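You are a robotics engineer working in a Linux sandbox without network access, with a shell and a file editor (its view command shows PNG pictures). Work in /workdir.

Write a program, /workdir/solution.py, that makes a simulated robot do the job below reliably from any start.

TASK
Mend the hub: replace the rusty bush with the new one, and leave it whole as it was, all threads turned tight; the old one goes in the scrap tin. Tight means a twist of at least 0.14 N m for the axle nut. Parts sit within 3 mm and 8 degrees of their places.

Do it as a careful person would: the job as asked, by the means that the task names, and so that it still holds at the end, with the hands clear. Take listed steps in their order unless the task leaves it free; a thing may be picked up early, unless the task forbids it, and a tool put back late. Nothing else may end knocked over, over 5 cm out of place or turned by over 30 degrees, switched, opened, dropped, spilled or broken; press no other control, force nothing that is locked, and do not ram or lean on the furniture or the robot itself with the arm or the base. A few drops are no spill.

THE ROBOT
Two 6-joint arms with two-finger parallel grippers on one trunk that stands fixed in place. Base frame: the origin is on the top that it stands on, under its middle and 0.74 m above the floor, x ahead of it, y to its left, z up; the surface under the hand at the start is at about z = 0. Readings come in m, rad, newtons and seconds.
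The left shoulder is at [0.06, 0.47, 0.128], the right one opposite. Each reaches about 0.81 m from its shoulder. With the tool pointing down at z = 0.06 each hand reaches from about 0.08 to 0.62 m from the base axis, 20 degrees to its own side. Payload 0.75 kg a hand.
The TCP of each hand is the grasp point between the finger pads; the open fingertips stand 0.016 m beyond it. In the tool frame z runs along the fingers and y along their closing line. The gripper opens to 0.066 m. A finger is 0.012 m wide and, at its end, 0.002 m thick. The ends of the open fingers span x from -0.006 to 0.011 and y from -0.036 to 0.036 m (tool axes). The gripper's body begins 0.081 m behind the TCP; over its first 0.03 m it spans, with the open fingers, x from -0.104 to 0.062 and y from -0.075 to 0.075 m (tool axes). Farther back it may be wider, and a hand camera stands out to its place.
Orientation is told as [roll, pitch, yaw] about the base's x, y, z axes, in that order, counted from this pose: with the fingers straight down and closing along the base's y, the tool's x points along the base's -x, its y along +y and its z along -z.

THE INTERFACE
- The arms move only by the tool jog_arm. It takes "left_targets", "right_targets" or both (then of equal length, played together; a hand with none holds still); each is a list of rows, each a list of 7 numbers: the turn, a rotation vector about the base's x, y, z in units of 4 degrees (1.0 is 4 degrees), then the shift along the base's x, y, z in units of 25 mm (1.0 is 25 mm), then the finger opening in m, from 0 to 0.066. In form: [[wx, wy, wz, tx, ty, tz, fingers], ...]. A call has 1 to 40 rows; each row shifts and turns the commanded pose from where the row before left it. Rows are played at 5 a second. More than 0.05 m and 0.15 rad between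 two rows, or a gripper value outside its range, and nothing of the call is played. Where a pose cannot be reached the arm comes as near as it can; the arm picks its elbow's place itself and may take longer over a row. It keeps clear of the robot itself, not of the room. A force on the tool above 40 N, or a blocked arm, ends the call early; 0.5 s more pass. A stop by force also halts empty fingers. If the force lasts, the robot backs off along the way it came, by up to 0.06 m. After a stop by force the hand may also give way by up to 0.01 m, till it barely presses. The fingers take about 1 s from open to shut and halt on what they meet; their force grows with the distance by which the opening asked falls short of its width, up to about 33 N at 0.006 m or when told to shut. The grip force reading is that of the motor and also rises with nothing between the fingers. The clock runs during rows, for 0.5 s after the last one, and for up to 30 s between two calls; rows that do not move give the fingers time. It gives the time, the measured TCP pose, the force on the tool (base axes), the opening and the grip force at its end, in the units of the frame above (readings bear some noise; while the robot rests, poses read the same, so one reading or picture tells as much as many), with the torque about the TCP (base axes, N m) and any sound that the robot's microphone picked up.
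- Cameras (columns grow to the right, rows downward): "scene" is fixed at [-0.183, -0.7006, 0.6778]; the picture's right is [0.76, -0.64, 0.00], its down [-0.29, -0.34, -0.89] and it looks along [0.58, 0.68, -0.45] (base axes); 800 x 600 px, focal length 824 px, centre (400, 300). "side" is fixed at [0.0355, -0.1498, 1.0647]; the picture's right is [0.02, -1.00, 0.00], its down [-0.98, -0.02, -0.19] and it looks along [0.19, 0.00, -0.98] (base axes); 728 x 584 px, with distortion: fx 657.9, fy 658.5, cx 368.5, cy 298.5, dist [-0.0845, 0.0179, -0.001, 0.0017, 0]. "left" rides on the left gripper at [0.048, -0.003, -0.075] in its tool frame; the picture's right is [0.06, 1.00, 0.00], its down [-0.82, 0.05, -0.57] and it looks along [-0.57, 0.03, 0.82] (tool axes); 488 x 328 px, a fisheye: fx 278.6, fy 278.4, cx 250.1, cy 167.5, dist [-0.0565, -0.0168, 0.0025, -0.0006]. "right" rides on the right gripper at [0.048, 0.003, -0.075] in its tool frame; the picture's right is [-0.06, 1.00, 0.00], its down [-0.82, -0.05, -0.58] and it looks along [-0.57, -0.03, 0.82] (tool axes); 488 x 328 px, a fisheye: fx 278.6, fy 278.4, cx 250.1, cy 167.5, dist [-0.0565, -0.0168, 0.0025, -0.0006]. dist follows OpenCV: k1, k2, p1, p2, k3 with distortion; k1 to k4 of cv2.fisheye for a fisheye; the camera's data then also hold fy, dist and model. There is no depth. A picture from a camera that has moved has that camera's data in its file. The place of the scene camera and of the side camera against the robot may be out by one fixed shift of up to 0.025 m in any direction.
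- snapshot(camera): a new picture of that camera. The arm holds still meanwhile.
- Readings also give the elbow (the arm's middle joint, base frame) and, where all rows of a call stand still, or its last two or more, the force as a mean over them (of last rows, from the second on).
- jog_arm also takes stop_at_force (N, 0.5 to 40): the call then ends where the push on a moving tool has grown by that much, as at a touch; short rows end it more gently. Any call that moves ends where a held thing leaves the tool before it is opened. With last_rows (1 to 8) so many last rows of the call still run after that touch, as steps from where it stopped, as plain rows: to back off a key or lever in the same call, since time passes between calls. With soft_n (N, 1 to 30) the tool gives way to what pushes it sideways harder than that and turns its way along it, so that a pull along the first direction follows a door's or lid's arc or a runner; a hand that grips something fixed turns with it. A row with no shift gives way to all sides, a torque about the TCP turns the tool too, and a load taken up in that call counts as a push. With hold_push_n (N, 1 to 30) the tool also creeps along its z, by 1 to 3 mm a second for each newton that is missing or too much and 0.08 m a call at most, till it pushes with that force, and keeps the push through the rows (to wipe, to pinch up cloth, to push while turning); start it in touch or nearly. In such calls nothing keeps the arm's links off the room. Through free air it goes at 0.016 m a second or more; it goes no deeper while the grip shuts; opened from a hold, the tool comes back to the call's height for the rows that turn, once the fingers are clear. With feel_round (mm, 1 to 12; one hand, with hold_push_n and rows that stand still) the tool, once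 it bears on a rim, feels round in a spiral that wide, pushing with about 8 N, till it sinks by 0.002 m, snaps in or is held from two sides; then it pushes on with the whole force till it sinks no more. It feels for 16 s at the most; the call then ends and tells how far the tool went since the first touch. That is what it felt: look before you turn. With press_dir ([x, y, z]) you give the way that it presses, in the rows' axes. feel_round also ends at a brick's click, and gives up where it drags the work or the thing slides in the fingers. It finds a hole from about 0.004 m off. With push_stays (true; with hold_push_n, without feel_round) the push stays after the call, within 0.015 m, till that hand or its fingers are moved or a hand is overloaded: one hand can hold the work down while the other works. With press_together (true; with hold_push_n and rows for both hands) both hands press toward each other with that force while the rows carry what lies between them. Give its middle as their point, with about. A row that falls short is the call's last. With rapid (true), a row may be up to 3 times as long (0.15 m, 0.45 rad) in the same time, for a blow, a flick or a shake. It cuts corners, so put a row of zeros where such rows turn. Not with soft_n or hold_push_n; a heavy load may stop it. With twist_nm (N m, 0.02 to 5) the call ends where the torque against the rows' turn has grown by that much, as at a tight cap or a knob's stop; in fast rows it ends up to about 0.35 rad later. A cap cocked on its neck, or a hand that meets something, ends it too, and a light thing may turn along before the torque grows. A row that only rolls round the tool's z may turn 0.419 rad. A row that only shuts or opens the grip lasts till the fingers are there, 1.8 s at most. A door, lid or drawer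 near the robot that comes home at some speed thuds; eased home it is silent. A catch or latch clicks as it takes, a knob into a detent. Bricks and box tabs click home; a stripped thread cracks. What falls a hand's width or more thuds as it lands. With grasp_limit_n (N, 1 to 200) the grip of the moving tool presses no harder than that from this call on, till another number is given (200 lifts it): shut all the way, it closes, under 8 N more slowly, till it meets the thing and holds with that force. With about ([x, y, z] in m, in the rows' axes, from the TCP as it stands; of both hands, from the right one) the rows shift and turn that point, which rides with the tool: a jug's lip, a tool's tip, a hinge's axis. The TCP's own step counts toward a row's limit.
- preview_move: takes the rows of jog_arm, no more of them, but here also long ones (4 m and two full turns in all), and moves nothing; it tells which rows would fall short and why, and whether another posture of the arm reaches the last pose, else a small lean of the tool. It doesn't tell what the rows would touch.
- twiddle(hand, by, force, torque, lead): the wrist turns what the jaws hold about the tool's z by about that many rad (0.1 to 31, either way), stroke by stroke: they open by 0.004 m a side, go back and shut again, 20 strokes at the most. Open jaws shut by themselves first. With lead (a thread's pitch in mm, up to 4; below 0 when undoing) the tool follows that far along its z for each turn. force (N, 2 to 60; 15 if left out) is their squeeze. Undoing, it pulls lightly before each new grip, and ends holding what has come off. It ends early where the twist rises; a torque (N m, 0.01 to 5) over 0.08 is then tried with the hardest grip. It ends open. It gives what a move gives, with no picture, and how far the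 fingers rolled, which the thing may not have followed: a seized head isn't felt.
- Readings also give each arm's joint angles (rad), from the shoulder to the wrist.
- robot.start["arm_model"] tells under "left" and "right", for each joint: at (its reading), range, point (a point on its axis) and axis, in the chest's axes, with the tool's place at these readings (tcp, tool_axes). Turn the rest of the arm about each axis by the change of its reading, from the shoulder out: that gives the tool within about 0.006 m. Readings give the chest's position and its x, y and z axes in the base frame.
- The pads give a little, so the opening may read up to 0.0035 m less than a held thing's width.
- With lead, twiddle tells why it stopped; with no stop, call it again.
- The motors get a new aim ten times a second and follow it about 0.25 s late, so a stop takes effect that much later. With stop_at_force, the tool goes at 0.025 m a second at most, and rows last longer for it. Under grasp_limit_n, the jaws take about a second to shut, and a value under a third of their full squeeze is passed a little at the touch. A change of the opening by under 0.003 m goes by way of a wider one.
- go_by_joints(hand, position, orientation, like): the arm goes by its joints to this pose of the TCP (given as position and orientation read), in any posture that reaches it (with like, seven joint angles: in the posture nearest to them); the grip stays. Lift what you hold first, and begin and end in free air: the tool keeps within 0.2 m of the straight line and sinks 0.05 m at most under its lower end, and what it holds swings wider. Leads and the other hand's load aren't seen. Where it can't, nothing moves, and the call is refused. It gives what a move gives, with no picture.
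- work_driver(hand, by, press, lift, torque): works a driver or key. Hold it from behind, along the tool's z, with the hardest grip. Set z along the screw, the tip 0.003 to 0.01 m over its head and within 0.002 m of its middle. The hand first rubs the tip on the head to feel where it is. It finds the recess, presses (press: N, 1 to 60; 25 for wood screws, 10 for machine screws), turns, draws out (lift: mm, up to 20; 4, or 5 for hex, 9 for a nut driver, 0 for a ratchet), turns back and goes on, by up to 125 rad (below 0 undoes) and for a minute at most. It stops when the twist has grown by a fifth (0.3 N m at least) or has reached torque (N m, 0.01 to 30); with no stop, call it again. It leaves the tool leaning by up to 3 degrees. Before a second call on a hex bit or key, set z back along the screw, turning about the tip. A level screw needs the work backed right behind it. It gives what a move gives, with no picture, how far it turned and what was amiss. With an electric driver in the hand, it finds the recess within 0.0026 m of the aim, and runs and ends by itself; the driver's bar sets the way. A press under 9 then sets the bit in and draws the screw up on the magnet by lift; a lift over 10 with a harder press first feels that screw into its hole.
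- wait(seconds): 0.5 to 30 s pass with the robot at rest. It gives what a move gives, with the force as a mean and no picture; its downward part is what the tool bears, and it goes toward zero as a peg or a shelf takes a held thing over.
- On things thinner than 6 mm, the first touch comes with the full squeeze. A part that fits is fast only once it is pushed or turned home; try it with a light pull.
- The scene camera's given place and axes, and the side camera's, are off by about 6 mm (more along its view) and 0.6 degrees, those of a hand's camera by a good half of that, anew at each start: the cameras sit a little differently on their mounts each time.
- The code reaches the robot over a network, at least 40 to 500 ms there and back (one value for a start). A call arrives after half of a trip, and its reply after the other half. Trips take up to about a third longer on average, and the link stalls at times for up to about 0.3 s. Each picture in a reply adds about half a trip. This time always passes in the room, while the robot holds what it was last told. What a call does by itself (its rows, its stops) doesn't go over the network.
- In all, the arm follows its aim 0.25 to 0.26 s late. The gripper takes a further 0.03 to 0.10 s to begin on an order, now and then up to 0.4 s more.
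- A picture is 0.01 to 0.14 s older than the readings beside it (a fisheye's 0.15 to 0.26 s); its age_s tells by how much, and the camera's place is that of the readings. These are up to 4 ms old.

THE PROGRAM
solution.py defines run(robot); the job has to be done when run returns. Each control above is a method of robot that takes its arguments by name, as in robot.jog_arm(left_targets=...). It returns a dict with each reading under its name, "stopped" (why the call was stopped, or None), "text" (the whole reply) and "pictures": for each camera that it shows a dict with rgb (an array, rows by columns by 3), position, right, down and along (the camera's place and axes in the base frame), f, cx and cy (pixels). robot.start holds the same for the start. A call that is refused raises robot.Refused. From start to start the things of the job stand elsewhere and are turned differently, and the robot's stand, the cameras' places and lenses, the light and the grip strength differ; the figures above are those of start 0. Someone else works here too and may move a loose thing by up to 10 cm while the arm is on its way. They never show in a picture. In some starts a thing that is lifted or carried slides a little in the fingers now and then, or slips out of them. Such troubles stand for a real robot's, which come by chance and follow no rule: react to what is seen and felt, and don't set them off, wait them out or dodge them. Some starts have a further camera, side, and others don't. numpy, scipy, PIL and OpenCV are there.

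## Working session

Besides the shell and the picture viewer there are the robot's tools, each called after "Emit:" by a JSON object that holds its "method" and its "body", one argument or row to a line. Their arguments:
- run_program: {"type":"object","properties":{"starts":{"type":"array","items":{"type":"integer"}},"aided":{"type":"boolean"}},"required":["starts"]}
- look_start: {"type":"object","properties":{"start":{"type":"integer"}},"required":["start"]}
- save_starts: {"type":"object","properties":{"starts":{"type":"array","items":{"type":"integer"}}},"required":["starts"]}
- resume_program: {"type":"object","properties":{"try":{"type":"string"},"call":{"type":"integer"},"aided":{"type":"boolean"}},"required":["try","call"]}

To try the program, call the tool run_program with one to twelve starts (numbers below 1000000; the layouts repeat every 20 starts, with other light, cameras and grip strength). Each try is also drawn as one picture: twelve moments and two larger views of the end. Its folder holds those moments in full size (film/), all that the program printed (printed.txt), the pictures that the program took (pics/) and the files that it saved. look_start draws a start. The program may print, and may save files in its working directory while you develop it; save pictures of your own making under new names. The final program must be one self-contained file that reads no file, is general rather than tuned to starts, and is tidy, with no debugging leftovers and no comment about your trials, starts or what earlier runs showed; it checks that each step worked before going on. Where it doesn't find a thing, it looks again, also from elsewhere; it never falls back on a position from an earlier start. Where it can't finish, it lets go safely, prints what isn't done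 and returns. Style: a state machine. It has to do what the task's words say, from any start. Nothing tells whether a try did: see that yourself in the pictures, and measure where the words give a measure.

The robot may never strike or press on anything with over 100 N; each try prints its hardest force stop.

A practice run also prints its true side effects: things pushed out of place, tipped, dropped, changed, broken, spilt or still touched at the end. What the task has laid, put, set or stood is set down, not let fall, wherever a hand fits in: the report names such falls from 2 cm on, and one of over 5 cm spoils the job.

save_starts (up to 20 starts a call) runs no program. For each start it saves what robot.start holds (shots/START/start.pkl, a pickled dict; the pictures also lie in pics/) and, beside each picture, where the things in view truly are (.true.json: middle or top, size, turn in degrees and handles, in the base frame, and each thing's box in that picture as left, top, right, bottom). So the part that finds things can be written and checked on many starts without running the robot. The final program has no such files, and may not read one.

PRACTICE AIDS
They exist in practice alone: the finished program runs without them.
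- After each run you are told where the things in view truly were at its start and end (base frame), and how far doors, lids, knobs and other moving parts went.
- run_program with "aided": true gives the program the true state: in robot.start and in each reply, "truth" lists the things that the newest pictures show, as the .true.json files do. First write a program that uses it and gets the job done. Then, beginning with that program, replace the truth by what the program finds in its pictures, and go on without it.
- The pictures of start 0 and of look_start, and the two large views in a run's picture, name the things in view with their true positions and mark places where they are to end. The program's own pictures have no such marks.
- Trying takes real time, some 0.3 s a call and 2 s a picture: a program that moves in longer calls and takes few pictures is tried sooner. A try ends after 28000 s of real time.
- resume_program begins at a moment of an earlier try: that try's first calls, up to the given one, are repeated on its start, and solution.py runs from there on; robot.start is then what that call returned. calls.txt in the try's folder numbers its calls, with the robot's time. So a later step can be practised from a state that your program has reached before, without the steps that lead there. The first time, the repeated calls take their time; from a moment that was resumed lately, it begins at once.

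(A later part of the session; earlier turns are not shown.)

```bash
cd /workdir; python3 -c "
import pickle, json, glob, os
for i in range(20):
    s=pickle.load(open(f'shots/{i}/start.pkl','rb'))
    th={}
    for f in glob.glob(f'shots/{i}/pics/*.true.json'):
        for t in json.load(open(f))['things']:
            th.setdefault(t['name'],t); th[t['name']].setdefault('cams',[]).append(os.path.basename(f)[4:-10])
    print('==',i,list(s['pictures']),s['left_position'],s['right_position'],s['pictures']['scene']['position'], s['pictures'].get('side',{}).get('position'))
    for n,t in th.items():
        if any(w in n for w in ['hub','bush','sprocket','axle','tin','board']):
            print('   ',n,t.get('centre',t.get('top')),t.get('size'),t.get('yaw'),t.get('tilt'),t.get('foot_top_z'),t['cams'])
    print('    others:',[n for n in th if not any(w in n for w in ['hub','bush','sprocket','axle','tin','board'])])
"
```

```text
== 0 ['scene', 'right', 'left', 'side'] [0.2982, 0.1904, 0.3096] [0.3008, -0.4698, 0.3252] [-0.183  -0.7006  0.6778] [ 0.0355 -0.1498  1.0647]
    rear wheel hub [0.348, 0.057, 0.083] [0.15, 0.14, 0.142] -115.0 0 [0.012, 0.154] ['side', 'scene', 'right', 'left']
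    bush [0.216, 0.268, 0.024] [0.026, 0.026, 0.024] 24.0 0 [0.012, 0.036] ['side', 'scene', 'right', 'left']
    gold sprocket [0.348, 0.057, 0.105] [0.138, 0.138, 0.041] -115.0 0 [0.084, 0.125] ['side', 'scene', 'right', 'left']
    axle spacer [0.348, 0.057, 0.132] [0.022, 0.022, 0.014] -115.0 0 [0.125, 0.139] ['side', 'scene', 'right', 'left']
    axle nut [0.348, 0.057, 0.144] [0.022, 0.019, 0.011] -115.0 0 [0.139, 0.15] ['side', 'scene', 'right', 'left']
    tin [0.179, 0.095, 0.013] [0.104, 0.079] 112.0 None None ['side', 'scene', 'right', 'left']
    scrap tin [0.178, 0.095, 0.024] [0.11, 0.085, 0.03] 112.0 9 [0.0, 0.048] ['side', 'scene', 'right', 'left']
    grey job board [0.33, 0.045, 0.01] [0.58, 0.27, 0.02] -90.0 0 [0.0, 0.02] ['side', 'scene', 'right', 'left']
    rear hub leaflet [0.596, 0.018, 0.133] [0.42, 0.193, 0.265] -92.0 0 [0.0, 0.265] ['side', 'scene', 'right', 'left']
    others: ['brake pad carton', 'fork seal carton', 'spark plug carton', 'green flat box left back ear', 'green flat box left lid wing', 'green flat box left side', 'orange t-shirt']
== 1 ['scene', 'right', 'left', 'side'] [0.2985, 0.19, 0.34] [0.2798, -0.0729, 0.3087] [0.0868 0.728  0.7086] [-0.004  -0.013   0.9877]
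    rear wheel hub [0.335, 0.011, 0.083] [0.15, 0.14, 0.142] -115.0 0 [0.012, 0.154] ['side', 'scene', 'right', 'left']
    bush [0.306, 0.147, 0.024] [0.026, 0.026, 0.024] -128.0 0 [0.012, 0.036] ['side', 'scene', 'right', 'left']
    gold sprocket [0.335, 0.011, 0.105] [0.138, 0.138, 0.041] -115.0 0 [0.084, 0.125] ['side', 'scene', 'right', 'left']
    axle spacer [0.335, 0.011, 0.132] [0.022, 0.022, 0.014] -115.0 0 [0.125, 0.139] ['side', 'scene', 'right', 'left']
    axle nut [0.335, 0.011, 0.144] [0.022, 0.019, 0.011] -115.0 0 [0.139, 0.15] ['side', 'scene', 'right', 'left']
    tin [0.268, 0.287, 0.016] [0.104, 0.079] 1.0 None None ['side', 'scene', 'right', 'left']
    grey job board [0.337, 0.047, 0.01] [0.58, 0.27, 0.02] -93.0 0 [0.0, 0.02] ['side', 'scene', 'right', 'left']
    scrap tin [0.268, 0.287, 0.027] [0.11, 0.085, 0.03] 1.0 0 [0.012, 0.042] ['side', 'scene', 'right', 'left']
    rear hub leaflet [0.612, 0.017, 0.133] [0.42, 0.193, 0.265] -90.0 0 [0.0, 0.265] ['side', 'scene', 'right', 'left']
    others: ['orange t-shirt']
== 2 ['scene', 'right', 'left', 'side'] [0.2586, 0.1288, 0.3093] [0.2719, -0.096, 0.3089] [0.4555 0.6849 0.7523] [-0.1235  0.2435  1.3124]
    rear wheel hub [0.316, -0.032, 0.083] [0.15, 0.14, 0.142] -115.0 0 [0.012, 0.154] ['side', 'scene', 'right', 'left']
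    bush [0.221, 0.218, 0.024] [0.026, 0.026, 0.024] 121.0 0 [0.012, 0.036] ['side', 'scene', 'right', 'left']
    gold sprocket [0.316, -0.032, 0.105] [0.138, 0.138, 0.041] -115.0 0 [0.084, 0.125] ['side', 'scene', 'right', 'left']
    axle spacer [0.316, -0.032, 0.132] [0.022, 0.022, 0.014] -115.0 0 [0.125, 0.139] ['side', 'scene', 'right', 'left']
    axle nut [0.316, -0.032, 0.144] [0.022, 0.019, 0.011] -115.0 0 [0.139, 0.15] ['side', 'scene', 'right', 'left']
    tin [0.322, 0.268, 0.016] [0.104, 0.079] 47.0 None None ['side', 'scene', 'right', 'left']
    grey job board [0.33, 0.045, 0.01] [0.58, 0.27, 0.02] -90.0 0 [0.0, 0.02] ['side', 'scene', 'right', 'left']
    scrap tin [0.322, 0.268, 0.027] [0.11, 0.085, 0.03] 47.0 0 [0.012, 0.042] ['side', 'scene', 'right', 'left']
    rear hub leaflet [0.592, 0.017, 0.133] [0.42, 0.193, 0.265] -86.0 0 [0.0, 0.265] ['side', 'scene', 'right', 'left']
    others: []
== 3 ['scene', 'right', 'left', 'side'] [0.2578, 0.13, 0.31] [0.263, -0.1194, 0.3091] [ 0.5736 -0.4773  0.6758] [-0.0235  0.106   1.2819]
    rear wheel hub [0.325, -0.045, 0.083] [0.15, 0.14, 0.142] -46.0 0 [0.012, 0.154] ['side', 'scene', 'right', 'left']
    bush [0.236, 0.108, 0.024] [0.026, 0.026, 0.024] -148.0 0 [0.012, 0.036] ['side', 'scene', 'right', 'left']
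    gold sprocket [0.325, -0.045, 0.105] [0.138, 0.138, 0.041] -46.0 0 [0.084, 0.125] ['side', 'scene', 'right', 'left']
    axle spacer [0.325, -0.045, 0.132] [0.022, 0.022, 0.014] -46.0 0 [0.125, 0.139] ['side', 'scene', 'right', 'left']
    axle nut [0.325, -0.045, 0.144] [0.022, 0.019, 0.011] -46.0 0 [0.139, 0.15] ['side', 'scene', 'right', 'left']
    tin [0.365, 0.191, 0.016] [0.104, 0.079] -135.0 None None ['side', 'scene', 'right', 'left']
    scrap tin [0.365, 0.191, 0.027] [0.11, 0.085, 0.03] -135.0 0 [0.012, 0.042] ['side', 'scene', 'right', 'left']
    grey job board [0.33, 0.045, 0.01] [0.58, 0.27, 0.02] -90.0 0 [0.0, 0.02] ['side', 'scene', 'right', 'left']
    rear hub leaflet [0.598, 0.04, 0.133] [0.42, 0.193, 0.265] -95.0 0 [0.0, 0.265] ['side', 'scene', 'right', 'left']
    others: []
== 4 ['scene', 'right', 'left', 'side'] [0.3092, 0.1721, 0.3094] [0.3005, -0.4699, 0.3249] [-0.2577 -0.7599  1.0648] [ 0.0641 -0.0079  1.0202]
    rear wheel hub [0.354, 0.014, 0.083] [0.15, 0.14, 0.142] -99.0 0 [0.012, 0.154] ['side', 'scene', 'right', 'left']
    bush [0.172, 0.112, 0.012] [0.026, 0.026, 0.024] -66.0 0 [0.0, 0.024] ['side', 'scene', 'right', 'left']
    gold sprocket [0.354, 0.014, 0.105] [0.138, 0.138, 0.041] -99.0 0 [0.084, 0.125] ['side', 'scene', 'right', 'left']
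    axle spacer [0.354, 0.014, 0.132] [0.022, 0.022, 0.014] -99.0 0 [0.125, 0.139] ['side', 'scene', 'right', 'left']
    axle nut [0.354, 0.014, 0.144] [0.022, 0.019, 0.011] -99.0 0 [0.139, 0.15] ['side', 'scene', 'right', 'left']
    tin [0.32, 0.168, 0.016] [0.104, 0.079] -7.0 None None ['side', 'scene', 'right', 'left']
    scrap tin [0.32, 0.168, 0.027] [0.11, 0.085, 0.03] -7.0 0 [0.012, 0.042] ['side', 'scene', 'right', 'left']
    grey job board [0.33, 0.045, 0.01] [0.58, 0.27, 0.02] -90.0 0 [0.0, 0.02] ['side', 'scene', 'right', 'left']
    others: ['brake pad carton', 'fork seal carton', 'spark plug carton', 'green flat box left back ear', 'green flat box left lid wing', 'green flat box left side', 'green flat box back wall', 'green flat box lid']
== 5 ['scene', 'right', 'left', 'side'] [0.2662, 0.1121, 0.309] [0.28, -0.0707, 0.3086] [-0.1617 -0.3849  1.1299] [ 0.5883 -0.0014  0.9226]
    rear wheel hub [0.341, -0.02, 0.083] [0.15, 0.14, 0.142] -75.0 0 [0.012, 0.154] ['side', 'scene', 'right', 'left']
    bush [0.211, -0.053, 0.024] [0.026, 0.026, 0.024] -110.0 0 [0.012, 0.036] ['side', 'scene', 'right', 'left']
    gold sprocket [0.341, -0.02, 0.105] [0.138, 0.138, 0.041] -75.0 0 [0.084, 0.125] ['side', 'scene', 'right', 'left']
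    axle spacer [0.341, -0.02, 0.132] [0.022, 0.022, 0.014] -75.0 0 [0.125, 0.139] ['side', 'scene', 'right', 'left']
    axle nut [0.341, -0.02, 0.144] [0.022, 0.019, 0.011] -75.0 0 [0.139, 0.15] ['side', 'scene', 'right', 'left']
    tin [0.368, 0.2, 0.016] [0.104, 0.079] -88.0 None None ['side', 'scene', 'right', 'left']
    scrap tin [0.368, 0.2, 0.027] [0.11, 0.085, 0.03] -88.0 0 [0.012, 0.042] ['side', 'scene', 'right', 'left']
    grey job board [0.343, 0.014, 0.01] [0.58, 0.27, 0.02] -88.0 0 [0.0, 0.02] ['side', 'scene', 'right', 'left']
    rear hub leaflet [0.607, 0.046, 0.133] [0.42, 0.193, 0.265] -92.0 0 [0.0, 0.265] ['side', 'scene', 'right', 'left']
    others: []
== 6 ['scene', 'right', 'left', 'side'] [0.2839, 0.2106, 0.3095] [0.2824, -0.0623, 0.3085] [0.0635 0.8788 0.3497] [0.1986 0.2979 1.3803]
    rear wheel hub [0.3, 0.013, 0.083] [0.15, 0.14, 0.142] -82.0 0 [0.012, 0.154] ['side', 'scene', 'right', 'left']
    bush [0.322, 0.042, 0.09] [0.026, 0.026, 0.024] -82.0 0 [0.078, 0.102] ['side', 'side', 'scene', 'scene', 'right', 'right', 'left', 'left']
    gold sprocket [0.3, 0.013, 0.105] [0.138, 0.138, 0.041] -82.0 0 [0.084, 0.125] ['side', 'scene', 'right', 'left']
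    axle spacer [0.3, 0.013, 0.132] [0.022, 0.022, 0.014] -82.0 0 [0.125, 0.139] ['side', 'scene', 'right', 'left']
    axle nut [0.3, 0.013, 0.144] [0.022, 0.019, 0.011] -82.0 0 [0.139, 0.15] ['side', 'scene', 'right', 'left']
    rusty bush [0.27, 0.035, 0.09] [0.026, 0.026, 0.024] -82.0 0 [0.078, 0.102] ['side', 'scene', 'right', 'left']
    tin [0.176, 0.196, 0.013] [0.104, 0.079] -7.0 None None ['side', 'scene', 'right', 'left']
    scrap tin [0.175, 0.196, 0.023] [0.11, 0.085, 0.03] -7.0 8 [0.0, 0.047] ['side', 'scene', 'right', 'left']
    grey job board [0.338, 0.031, 0.01] [0.58, 0.27, 0.02] -89.0 0 [0.0, 0.02] ['side', 'scene', 'right', 'left']
    rear hub leaflet [0.592, 0.03, 0.133] [0.42, 0.193, 0.265] -90.0 0 [0.0, 0.265] ['side', 'scene', 'right', 'left']
    others: ['orange t-shirt']
== 7 ['scene', 'right', 'left', 'side'] [0.3022, 0.184, 0.3093] [0.3005, -0.4707, 0.325] [-0.08   -0.7072  1.2065] [ 0.262  -0.1973  1.0898]
    rear wheel hub [0.356, 0.051, 0.083] [0.15, 0.14, 0.142] -110.0 0 [0.012, 0.154] ['side', 'scene', 'right', 'left']
    bush [0.171, 0.182, 0.013] [0.026, 0.026, 0.024] 91.0 90 [-0.005, 0.031] ['side', 'scene', 'right', 'left']
    gold sprocket [0.356, 0.051, 0.105] [0.138, 0.138, 0.041] -110.0 0 [0.084, 0.125] ['side', 'scene', 'right', 'left']
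    axle spacer [0.356, 0.051, 0.132] [0.022, 0.022, 0.014] -110.0 0 [0.125, 0.139] ['side', 'scene', 'right', 'left']
    axle nut [0.356, 0.051, 0.144] [0.022, 0.019, 0.011] -110.0 0 [0.139, 0.15] ['side', 'scene', 'right', 'left']
    tin [0.358, 0.241, 0.016] [0.104, 0.079] -109.0 None None ['side', 'scene', 'right', 'left']
    scrap tin [0.358, 0.241, 0.027] [0.11, 0.085, 0.03] -109.0 0 [0.012, 0.042] ['side', 'scene', 'right', 'left']
    grey job board [0.34, 0.1, 0.01] [0.58, 0.27, 0.02] -90.0 0 [0.0, 0.02] ['side', 'scene', 'right', 'left']
    others: ['brake pad carton', 'fork seal carton', 'spark plug carton', 'green flat box left back ear', 'green flat box left lid wing', 'green flat box left side', 'green flat box back wall', 'green flat box lid']
== 8 ['scene', 'right', 'left', 'side'] [0.2814, 0.0651, 0.309] [0.2594, -0.1258, 0.3307] [-0.4115  0.9526  1.2002] [0.1283 0.1051 0.972 ]
    rear wheel hub [0.355, -0.09, 0.083] [0.15, 0.14, 0.142] -122.0 0 [0.012, 0.154] ['side', 'scene', 'right', 'left']
    bush [0.174, 0.105, 0.012] [0.026, 0.026, 0.024] -157.0 0 [0.0, 0.024] ['side', 'scene', 'right', 'left']
    gold sprocket [0.355, -0.09, 0.105] [0.138, 0.138, 0.041] -122.0 0 [0.084, 0.125] ['side', 'scene', 'right', 'left']
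    axle spacer [0.355, -0.09, 0.132] [0.022, 0.022, 0.014] -122.0 0 [0.125, 0.139] ['side', 'scene', 'right', 'left']
    axle nut [0.355, -0.09, 0.144] [0.022, 0.019, 0.011] -122.0 0 [0.139, 0.15] ['side', 'scene', 'right', 'left']
    tin [0.381, 0.196, 0.016] [0.104, 0.079] -91.0 None None ['side', 'scene', 'right', 'left']
    grey job board [0.347, 0.012, 0.01] [0.58, 0.27, 0.02] -91.0 0 [0.0, 0.02] ['side', 'scene', 'right', 'left']
    scrap tin [0.381, 0.196, 0.027] [0.11, 0.085, 0.03] -91.0 0 [0.012, 0.042] ['side', 'scene', 'right', 'left']
    rear hub leaflet [0.61, 0.053, 0.133] [0.42, 0.193, 0.265] -91.0 0 [0.0, 0.265] ['side', 'scene', 'right', 'left']
    others: []
== 9 ['scene', 'right', 'left', 'side'] [0.303, 0.183, 0.3102] [0.2701, -0.1011, 0.3089] [-0.1157  0.5197  0.7273] [-0.1203  0.039   1.2919]
    rear wheel hub [0.316, -0.028, 0.083] [0.15, 0.14, 0.142] -112.0 0 [0.012, 0.154] ['side', 'scene', 'right', 'left']
    bush [0.215, 0.121, 0.024] [0.026, 0.026, 0.024] -57.0 0 [0.012, 0.036] ['side', 'scene', 'right', 'left']
    gold sprocket [0.316, -0.028, 0.105] [0.138, 0.138, 0.041] -112.0 0 [0.084, 0.125] ['side', 'scene', 'right', 'left']
    axle spacer [0.316, -0.028, 0.132] [0.022, 0.022, 0.014] -112.0 0 [0.125, 0.139] ['side', 'scene', 'right', 'left']
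    axle nut [0.316, -0.028, 0.144] [0.022, 0.019, 0.011] -112.0 0 [0.139, 0.15] ['side', 'scene', 'right', 'left']
    tin [0.372, 0.189, 0.016] [0.104, 0.079] -93.0 None None ['side', 'scene', 'right', 'left']
    scrap tin [0.372, 0.189, 0.027] [0.11, 0.085, 0.03] -93.0 0 [0.012, 0.042] ['side', 'scene', 'right', 'left']
    grey job board [0.332, 0.006, 0.01] [0.58, 0.27, 0.02] -93.0 0 [0.0, 0.02] ['side', 'scene', 'right', 'left']
    rear hub leaflet [0.611, 0.03, 0.133] [0.42, 0.193, 0.265] -89.0 0 [0.0, 0.265] ['side', 'scene', 'right', 'left']
    others: ['orange t-shirt']
== 10 ['scene', 'right', 'left', 'side'] [0.2642, 0.1168, 0.3095] [0.2661, -0.1126, 0.3091] [-0.1851 -0.4299  0.706 ] [-0.0886 -0.0528  1.3317]
    rear wheel hub [0.371, 0.008, 0.083] [0.15, 0.14, 0.142] -86.0 0 [0.012, 0.154] ['side', 'scene', 'right', 'left']
    bush [0.161, 0.229, 0.012] [0.026, 0.026, 0.024] 23.0 0 [0.0, 0.024] ['side', 'scene', 'right', 'left']
    gold sprocket [0.371, 0.008, 0.105] [0.138, 0.138, 0.041] -86.0 0 [0.084, 0.125] ['side', 'scene', 'right', 'left']
    axle spacer [0.371, 0.008, 0.132] [0.022, 0.022, 0.014] -86.0 0 [0.125, 0.139] ['side', 'scene', 'right', 'left']
    axle nut [0.371, 0.008, 0.144] [0.022, 0.019, 0.011] -86.0 0 [0.139, 0.15] ['side', 'scene', 'right', 'left']
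    tin [0.189, 0.069, 0.013] [0.104, 0.079] -90.0 None None ['side', 'scene', 'right', 'left']
    scrap tin [0.187, 0.069, 0.023] [0.11, 0.085, 0.03] -90.0 12 [0.0, 0.047] ['side', 'scene', 'right', 'left']
    grey job board [0.34, 0.081, 0.01] [0.58, 0.27, 0.02] -90.0 0 [0.0, 0.02] ['side', 'scene', 'right', 'left']
    rear hub leaflet [0.6, 0.095, 0.133] [0.42, 0.193, 0.265] -90.0 0 [0.0, 0.265] ['side', 'scene', 'right', 'left']
    others: ['brake pad carton', 'spark plug carton']
== 11 ['scene', 'right', 'left', 'side'] [0.2984, 0.1902, 0.3104] [0.3009, -0.4701, 0.3251] [-0.2104  0.4224  0.7545] [-0.0056 -0.0533  1.0571]
    rear wheel hub [0.337, 0.005, 0.083] [0.15, 0.14, 0.142] -94.0 0 [0.012, 0.154] ['side', 'scene', 'right', 'left']
    bush [0.214, 0.14, 0.024] [0.026, 0.026, 0.024] -87.0 0 [0.012, 0.036] ['side', 'scene', 'right', 'left']
    gold sprocket [0.337, 0.005, 0.105] [0.138, 0.138, 0.041] -94.0 0 [0.084, 0.125] ['side', 'scene', 'right', 'left']
    axle spacer [0.337, 0.005, 0.132] [0.022, 0.022, 0.014] -94.0 0 [0.125, 0.139] ['side', 'scene', 'right', 'left']
    axle nut [0.337, 0.005, 0.144] [0.022, 0.019, 0.011] -94.0 0 [0.139, 0.15] ['side', 'scene', 'right', 'left']
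    tin [0.287, 0.269, 0.016] [0.104, 0.079] 1.0 None None ['side', 'scene', 'right', 'left']
    scrap tin [0.287, 0.269, 0.027] [0.11, 0.085, 0.03] 1.0 0 [0.012, 0.042] ['side', 'scene', 'right', 'left']
    grey job board [0.328, 0.026, 0.01] [0.58, 0.27, 0.02] -91.0 0 [0.0, 0.02] ['side', 'scene', 'right', 'left']
    rear hub leaflet [0.6, 0.051, 0.133] [0.42, 0.193, 0.265] -92.0 0 [0.0, 0.265] ['side', 'scene', 'right', 'left']
    others: ['brake pad carton', 'fork seal carton', 'spark plug carton', 'green flat box left back ear', 'green flat box left lid wing', 'green flat box left side', 'orange t-shirt']
== 12 ['scene', 'right', 'left', 'side'] [0.2977, 0.1917, 0.3098] [0.3005, -0.4699, 0.3253] [-0.0668 -0.6187  0.8045] [ 0.0176 -0.0933  1.0332]
    rear wheel hub [0.36, 0.05, 0.083] [0.15, 0.14, 0.142] -96.0 0 [0.012, 0.154] ['side', 'scene', 'right', 'left']
    bush [0.243, -0.029, 0.024] [0.026, 0.026, 0.024] 34.0 0 [0.012, 0.036] ['side', 'scene', 'right', 'left']
    gold sprocket [0.36, 0.05, 0.105] [0.138, 0.138, 0.041] -96.0 0 [0.084, 0.125] ['side', 'scene', 'right', 'left']
    axle spacer [0.36, 0.05, 0.132] [0.022, 0.022, 0.014] -96.0 0 [0.125, 0.139] ['side', 'scene', 'right', 'left']
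    axle nut [0.36, 0.05, 0.144] [0.022, 0.019, 0.011] -96.0 0 [0.139, 0.15] ['side', 'scene', 'right', 'left']
    tin [0.372, 0.198, 0.016] [0.104, 0.079] -92.0 None None ['side', 'scene', 'right', 'left']
    scrap tin [0.372, 0.198, 0.027] [0.11, 0.085, 0.03] -92.0 0 [0.012, 0.042] ['side', 'scene', 'right', 'left']
    grey job board [0.334, 0.014, 0.01] [0.58, 0.27, 0.02] -92.0 0 [0.0, 0.02] ['side', 'scene', 'right', 'left']
    rear hub leaflet [0.6, 0.045, 0.133] [0.42, 0.193, 0.265] -90.0 0 [0.0, 0.265] ['side', 'scene', 'right', 'left']
    others: ['brake pad carton', 'fork seal carton', 'spark plug carton', 'green flat box left back ear', 'green flat box left lid wing', 'green flat box left side', 'orange t-shirt']
== 13 ['scene', 'right', 'left', 'side'] [0.3042, 0.2875, 0.3102] [0.283, -0.0583, 0.3063] [ 0.7105 -0.5869  1.0421] [0.0788 0.0999 0.9969]
    rear wheel hub [0.321, 0.059, 0.083] [0.15, 0.14, 0.142] -94.0 0 [0.012, 0.154] ['side', 'scene', 'right', 'left']
    bush [0.256, 0.188, 0.024] [0.026, 0.026, 0.024] 72.0 0 [0.012, 0.036] ['side', 'scene', 'right', 'left']
    gold sprocket [0.321, 0.059, 0.105] [0.138, 0.138, 0.041] -94.0 0 [0.084, 0.125] ['side', 'scene', 'right', 'left']
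    axle spacer [0.321, 0.059, 0.132] [0.022, 0.022, 0.014] -94.0 0 [0.125, 0.139] ['side', 'scene', 'right', 'left']
    axle nut [0.321, 0.059, 0.144] [0.022, 0.019, 0.011] -94.0 0 [0.139, 0.15] ['side', 'scene', 'right', 'left']
    tin [0.349, 0.226, 0.016] [0.104, 0.079] 104.0 None None ['side', 'scene', 'right', 'left']
    scrap tin [0.349, 0.226, 0.027] [0.11, 0.085, 0.03] 104.0 0 [0.012, 0.042] ['side', 'scene', 'right', 'left']
    grey job board [0.345, 0.027, 0.01] [0.58, 0.27, 0.02] -89.0 0 [0.0, 0.02] ['side', 'scene', 'right', 'left']
    rear hub leaflet [0.609, 0.025, 0.133] [0.42, 0.193, 0.265] -90.0 0 [0.0, 0.265] ['side', 'scene', 'right', 'left']
    others: ['orange t-shirt']
== 14 ['scene', 'right', 'left', 'side'] [0.2755, 0.0849, 0.3091] [0.2599, -0.1253, 0.3097] [ 0.5849 -0.4904  0.6838] [-0.0749  0.1024  1.3055]
    rear wheel hub [0.316, -0.073, 0.083] [0.15, 0.14, 0.142] -99.0 0 [0.012, 0.154] ['side', 'scene', 'right', 'left']
    bush [0.254, 0.079, 0.024] [0.026, 0.026, 0.024] -39.0 0 [0.012, 0.036] ['side', 'scene', 'right', 'left']
    gold sprocket [0.316, -0.073, 0.105] [0.138, 0.138, 0.041] -99.0 0 [0.084, 0.125] ['side', 'scene', 'right', 'left']
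    axle spacer [0.316, -0.073, 0.132] [0.022, 0.022, 0.014] -99.0 0 [0.125, 0.139] ['side', 'scene', 'right', 'left']
    axle nut [0.316, -0.073, 0.144] [0.022, 0.019, 0.011] -99.0 0 [0.139, 0.15] ['side', 'scene', 'right', 'left']
    tin [0.37, 0.212, 0.016] [0.104, 0.079] -91.0 None None ['side', 'scene', 'right', 'left']
    grey job board [0.337, 0.028, 0.01] [0.58, 0.27, 0.02] -91.0 0 [0.0, 0.02] ['side', 'scene', 'right', 'left']
    scrap tin [0.37, 0.212, 0.027] [0.11, 0.085, 0.03] -91.0 0 [0.012, 0.042] ['side', 'scene', 'right', 'left']
    rear hub leaflet [0.594, 0.014, 0.133] [0.42, 0.193, 0.265] -90.0 0 [0.0, 0.265] ['side', 'scene', 'right', 'left']
    others: []
== 15 ['scene', 'right', 'left', 'side'] [0.2756, 0.2214, 0.3098] [0.3006, -0.4706, 0.3253] [-0.2829 -0.6306  1.1533] [-0.0071 -0.1172  1.0368]
    rear wheel hub [0.336, 0.05, 0.083] [0.15, 0.14, 0.142] -112.0 0 [0.012, 0.154] ['side', 'scene', 'right', 'left']
    bush [0.23, 0.174, 0.024] [0.026, 0.026, 0.024] -9.0 0 [0.012, 0.036] ['side', 'scene', 'right', 'left']
    gold sprocket [0.336, 0.05, 0.105] [0.138, 0.138, 0.041] -112.0 0 [0.084, 0.125] ['side', 'scene', 'right', 'left']
    axle spacer [0.336, 0.05, 0.132] [0.022, 0.022, 0.014] -112.0 0 [0.125, 0.139] ['side', 'scene', 'right', 'left']
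    axle nut [0.336, 0.05, 0.144] [0.022, 0.019, 0.011] -112.0 0 [0.139, 0.15] ['side', 'scene', 'right', 'left']
    tin [0.351, 0.231, 0.016] [0.104, 0.079] 175.0 None None ['side', 'scene', 'right', 'left']
    scrap tin [0.351, 0.231, 0.027] [0.11, 0.085, 0.03] 175.0 0 [0.012, 0.042] ['side', 'scene', 'right', 'left']
    grey job board [0.334, 0.079, 0.01] [0.58, 0.27, 0.02] -91.0 0 [0.0, 0.02] ['side', 'scene', 'right', 'left']
    others: ['brake pad carton', 'fork seal carton', 'spark plug carton', 'green flat box left back ear', 'green flat box left lid wing', 'green flat box left side', 'green flat box back wall', 'green flat box lid']
== 16 ['scene', 'right', 'left', 'side'] [0.2728, 0.0948, 0.3093] [0.255, -0.1337, 0.31] [ 0.6496 -0.1939  0.8598] [-0.4623  0.811   0.5927]
    rear wheel hub [0.356, -0.073, 0.083] [0.15, 0.14, 0.142] -69.0 0 [0.012, 0.154] ['side', 'scene', 'right', 'left']
    bush [0.163, 0.257, 0.013] [0.026, 0.026, 0.024] -80.0 90 [-0.005, 0.031] ['side', 'scene', 'right', 'left']
    gold sprocket [0.356, -0.073, 0.105] [0.138, 0.138, 0.041] -69.0 0 [0.084, 0.125] ['side', 'scene', 'right', 'left']
    axle spacer [0.356, -0.073, 0.132] [0.022, 0.022, 0.014] -69.0 0 [0.125, 0.139] ['side', 'scene', 'right', 'left']
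    axle nut [0.356, -0.073, 0.144] [0.022, 0.019, 0.011] -69.0 0 [0.139, 0.15] ['side', 'scene', 'right', 'left']
    tin [0.315, 0.235, 0.016] [0.104, 0.079] 62.0 None None ['side', 'scene', 'right', 'left']
    grey job board [0.33, 0.045, 0.01] [0.58, 0.27, 0.02] -90.0 0 [0.0, 0.02] ['side', 'scene', 'right', 'left']
    scrap tin [0.315, 0.235, 0.027] [0.11, 0.085, 0.03] 62.0 0 [0.012, 0.042] ['side', 'scene', 'right', 'left']
    rear hub leaflet [0.599, 0.037, 0.133] [0.42, 0.193, 0.265] -85.0 0 [0.0, 0.265] ['side', 'scene', 'right', 'left']
    others: []
== 17 ['scene', 'right', 'left', 'side'] [0.2632, 0.1191, 0.3096] [0.3006, -0.47, 0.3252] [-0.2709 -0.5341  0.8976] [ 0.0047 -0.0649  1.1482]
    rear wheel hub [0.311, -0.017, 0.083] [0.15, 0.14, 0.142] -82.0 0 [0.012, 0.154] ['side', 'scene', 'right', 'left']
    bush [0.359, 0.249, 0.024] [0.026, 0.026, 0.024] -12.0 0 [0.012, 0.036] ['side', 'scene', 'right', 'left']
    gold sprocket [0.311, -0.017, 0.105] [0.138, 0.138, 0.041] -82.0 0 [0.084, 0.125] ['side', 'scene', 'right', 'left']
    axle spacer [0.311, -0.017, 0.132] [0.022, 0.022, 0.014] -82.0 0 [0.125, 0.139] ['side', 'scene', 'right', 'left']
    axle nut [0.311, -0.017, 0.144] [0.022, 0.019, 0.011] -82.0 0 [0.139, 0.15] ['side', 'scene', 'right', 'left']
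    tin [0.166, 0.254, 0.011] [0.104, 0.079] -99.0 None None ['side', 'scene', 'right', 'left']
    grey job board [0.333, 0.077, 0.01] [0.58, 0.27, 0.02] -91.0 0 [0.0, 0.02] ['side', 'scene', 'right', 'left']
    scrap tin [0.164, 0.254, 0.022] [0.11, 0.085, 0.03] -99.0 8 [0.0, 0.044] ['side', 'scene', 'right', 'left']
    others: ['brake pad carton', 'fork seal carton', 'spark plug carton', 'green flat box left back ear', 'green flat box left lid wing', 'green flat box left side', 'green flat box back wall', 'green flat box lid']
== 18 ['scene', 'right', 'left', 'side'] [0.2809, 0.0662, 0.3085] [0.2613, -0.1228, 0.3093] [ 0.4845 -0.3566  0.8487] [-0.1149 -1.2282  0.9556]
    rear wheel hub [0.322, -0.076, 0.083] [0.15, 0.14, 0.142] -116.0 0 [0.012, 0.154] ['side', 'scene', 'right', 'left']
    bush [0.209, 0.244, 0.024] [0.026, 0.026, 0.024] 88.0 0 [0.012, 0.036] ['side', 'scene', 'right', 'left']
    gold sprocket [0.322, -0.076, 0.105] [0.138, 0.138, 0.041] -116.0 0 [0.084, 0.125] ['side', 'scene', 'right', 'left']
    axle spacer [0.322, -0.076, 0.132] [0.022, 0.022, 0.014] -116.0 0 [0.125, 0.139] ['side', 'scene', 'right', 'left']
    axle nut [0.322, -0.076, 0.144] [0.022, 0.019, 0.011] -116.0 0 [0.139, 0.15] ['side', 'scene', 'right', 'left']
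    tin [0.396, 0.113, 0.016] [0.104, 0.079] 3.0 None None ['side', 'scene', 'right', 'left']
    grey job board [0.33, 0.045, 0.01] [0.58, 0.27, 0.02] -90.0 0 [0.0, 0.02] ['side', 'scene', 'right', 'left']
    scrap tin [0.396, 0.113, 0.027] [0.11, 0.085, 0.03] 3.0 0 [0.012, 0.042] ['side', 'scene', 'right', 'left']
    rear hub leaflet [0.603, 0.072, 0.133] [0.42, 0.193, 0.265] -87.0 0 [0.0, 0.265] ['side', 'scene', 'right', 'left']
    others: []
== 19 ['scene', 'right', 'left', 'side'] [0.2624, 0.1204, 0.3091] [0.2777, -0.0778, 0.3088] [0.1385 0.7682 0.4868] [0.1179 0.0955 0.9708]
    rear wheel hub [0.377, 0.004, 0.083] [0.15, 0.14, 0.142] -87.0 0 [0.012, 0.154] ['side', 'scene', 'right', 'left']
    bush [0.211, 0.062, 0.024] [0.026, 0.026, 0.024] 149.0 0 [0.012, 0.036] ['side', 'scene', 'right', 'left']
    gold sprocket [0.377, 0.004, 0.105] [0.138, 0.138, 0.041] -87.0 0 [0.084, 0.125] ['side', 'scene', 'right', 'left']
    axle spacer [0.377, 0.004, 0.132] [0.022, 0.022, 0.014] -87.0 0 [0.125, 0.139] ['side', 'scene', 'right', 'left']
    axle nut [0.377, 0.004, 0.144] [0.022, 0.019, 0.011] -87.0 0 [0.139, 0.15] ['side', 'scene', 'right', 'left']
    tin [0.362, 0.212, 0.016] [0.104, 0.079] -169.0 None None ['side', 'scene', 'right', 'left']
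    scrap tin [0.362, 0.212, 0.027] [0.11, 0.085, 0.03] -169.0 0 [0.012, 0.042] ['side', 'scene', 'right', 'left']
    grey job board [0.331, 0.054, 0.01] [0.58, 0.27, 0.02] -91.0 0 [0.0, 0.02] ['side', 'scene', 'right', 'left']
    rear hub leaflet [0.612, 0.029, 0.133] [0.42, 0.193, 0.265] -90.0 0 [0.0, 0.265] ['side', 'scene', 'right', 'left']
    others: []
```

```bash
cd /workdir; mkdir -p v; cat > mont.py <<'E'
import sys, cv2, numpy as np
def mont(ims, cols, out, w=None):
    ims=[cv2.imread(i) if isinstance(i,str) else i for i in ims]
    if w: ims=[cv2.resize(i,(w,int(i.shape[0]*w/i.shape[1])),interpolation=cv2.INTER_AREA if w<i.shape[1] else cv2.INTER_CUBIC) for i in ims]
    H=max(i.shape[0] for i in ims); W=max(i.shape[1] for i in ims)
    rows=(len(ims)+cols-1)//cols
    M=np.zeros((rows*H,cols*W,3),np.uint8)
    for k,i in enumerate(ims):
        r,c=divmod(k,cols); M[r*H:r*H+i.shape[0],c*W:c*W+i.shape[1]]=i
    cv2.imwrite(out,M)
if __name__=='__main__':
    mont(sys.argv[4:],int(sys.argv[2]),sys.argv[1],int(sys.argv[3]) or None)
E
python3 mont.py v/a.png 2 800 shots/{1,2,3,6}/pics/000_scene.png; python3 mont.py v/b.png 2 800 shots/{1,2,3,6}/pics/000_side.png
```

```text
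(no output)
```

View /workdir/v/a.png

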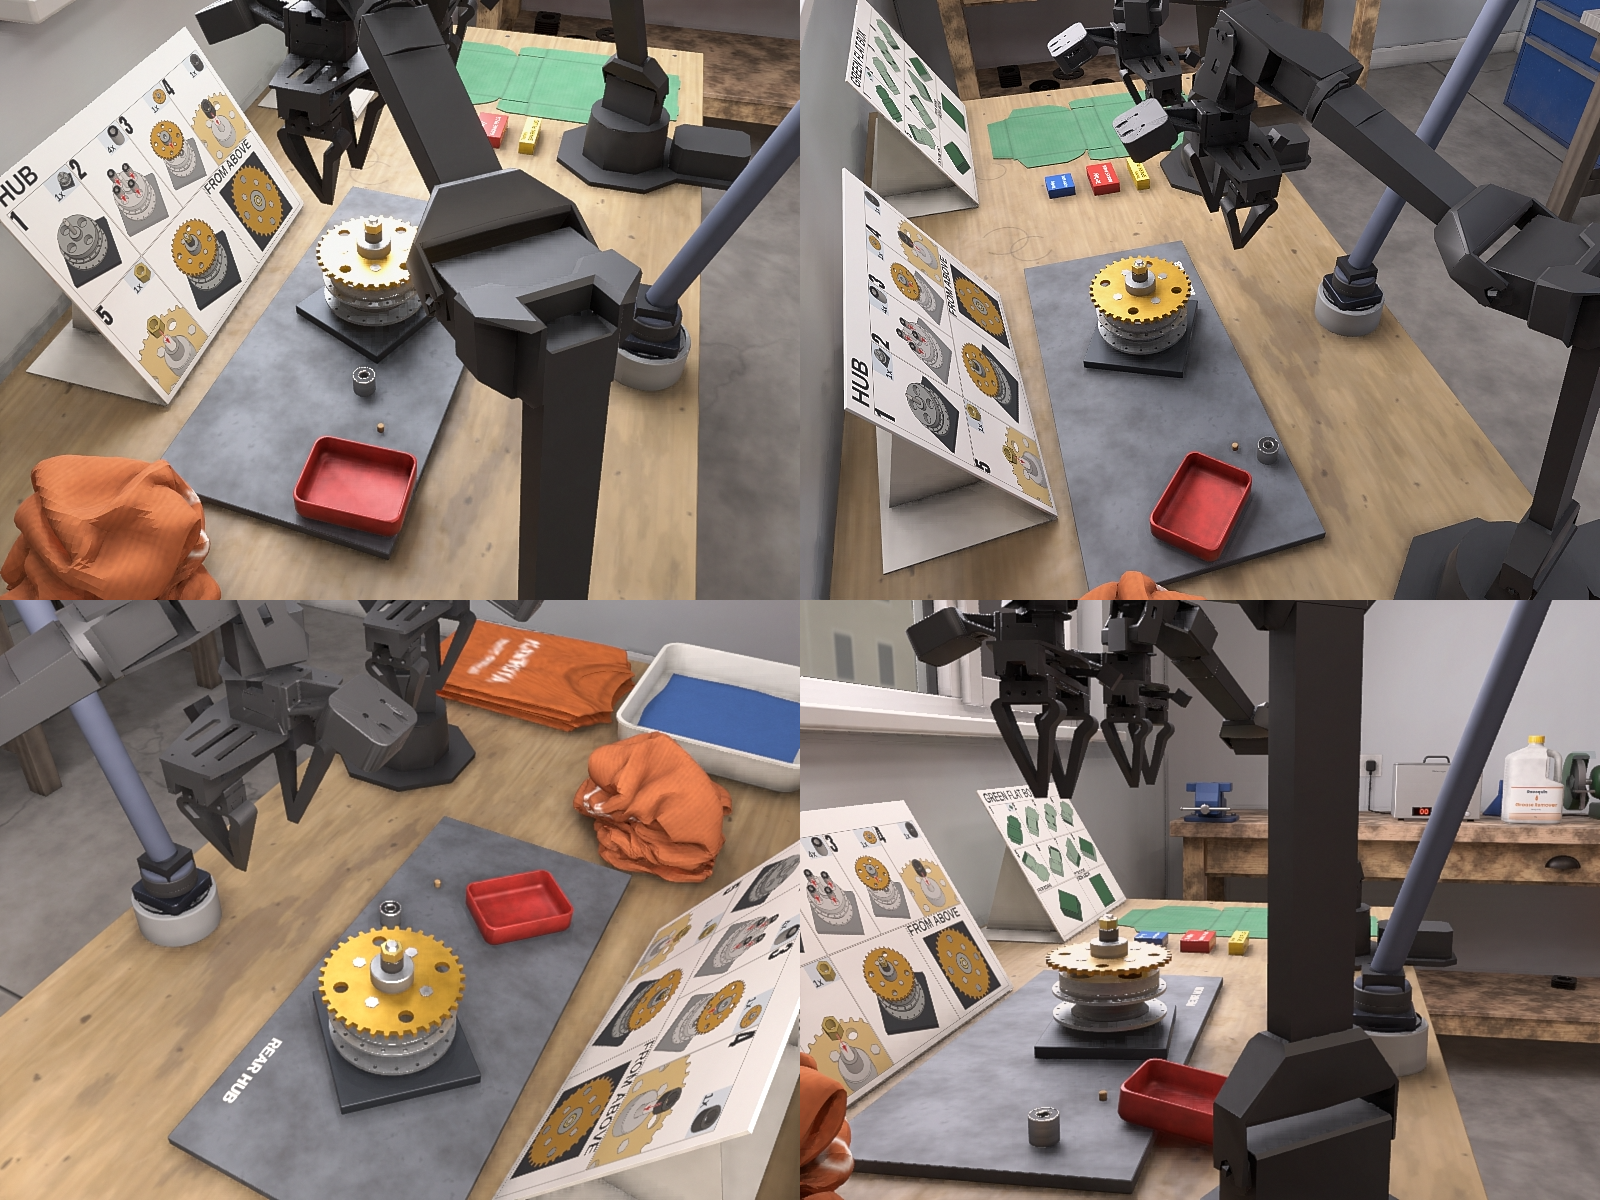

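View /workdir/v/b.png

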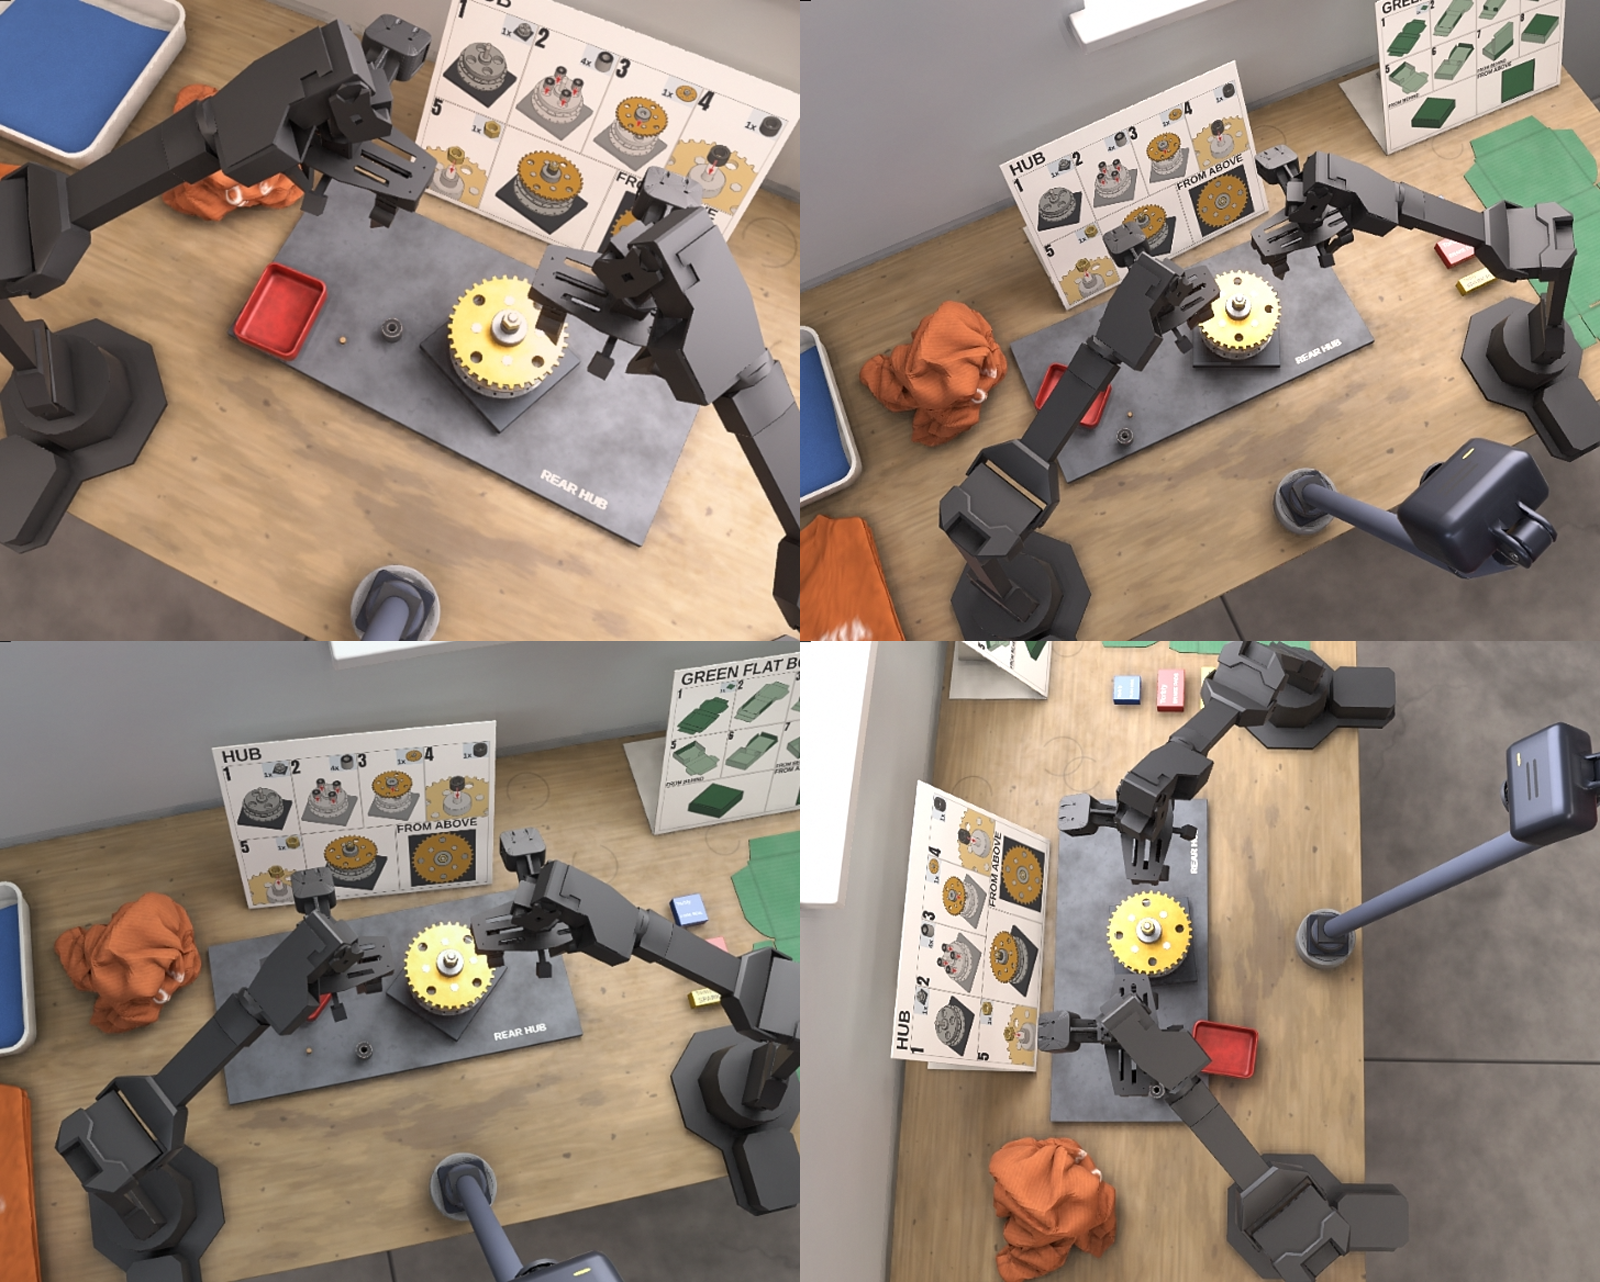

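```bash
cd /workdir; python3 -c "
import cv2, json, numpy as np
from mont import mont
ims=[]
for i in range(20):
    th=json.load(open(f'shots/{i}/pics/000_scene.true.json'))['things']
    t=[t for t in th if t['name']=='gold sprocket']
    if not t: continue
    b=t[0]['box']; im=cv2.imread(f'shots/{i}/pics/000_scene.png')
    cx,cy=(b[0]+b[2])//2,(b[1]+b[3])//2; r=int((b[2]-b[0])*0.75)
    im=cv2.copyMakeBorder(im,200,200,200,200,0)
    c=cv2.resize(im[cy-r+200+r//5:cy+r+200+r//5,cx-r+200:cx+r+200],(400,400),interpolation=cv2.INTER_CUBIC)
    cv2.putText(c,str(i),(5,25),0,1,(0,255,0),2)
    ims.append(c)
mont(ims,5,'v/a.png')
im=cv2.imread('shots/1/pics/000_side.png')[0:260,360:728]
cv2.imwrite('v/b.png',cv2.resize(im,None,fx=4,fy=4,interpolation=cv2.INTER_CUBIC))
im=cv2.imread('shots/6/pics/000_scene.png')[280:580,200:450]
cv2.imwrite('v/c.png',cv2.resize(im,None,fx=4,fy=4,interpolation=cv2.INTER_CUBIC))
"
```

```text
(no output)
```

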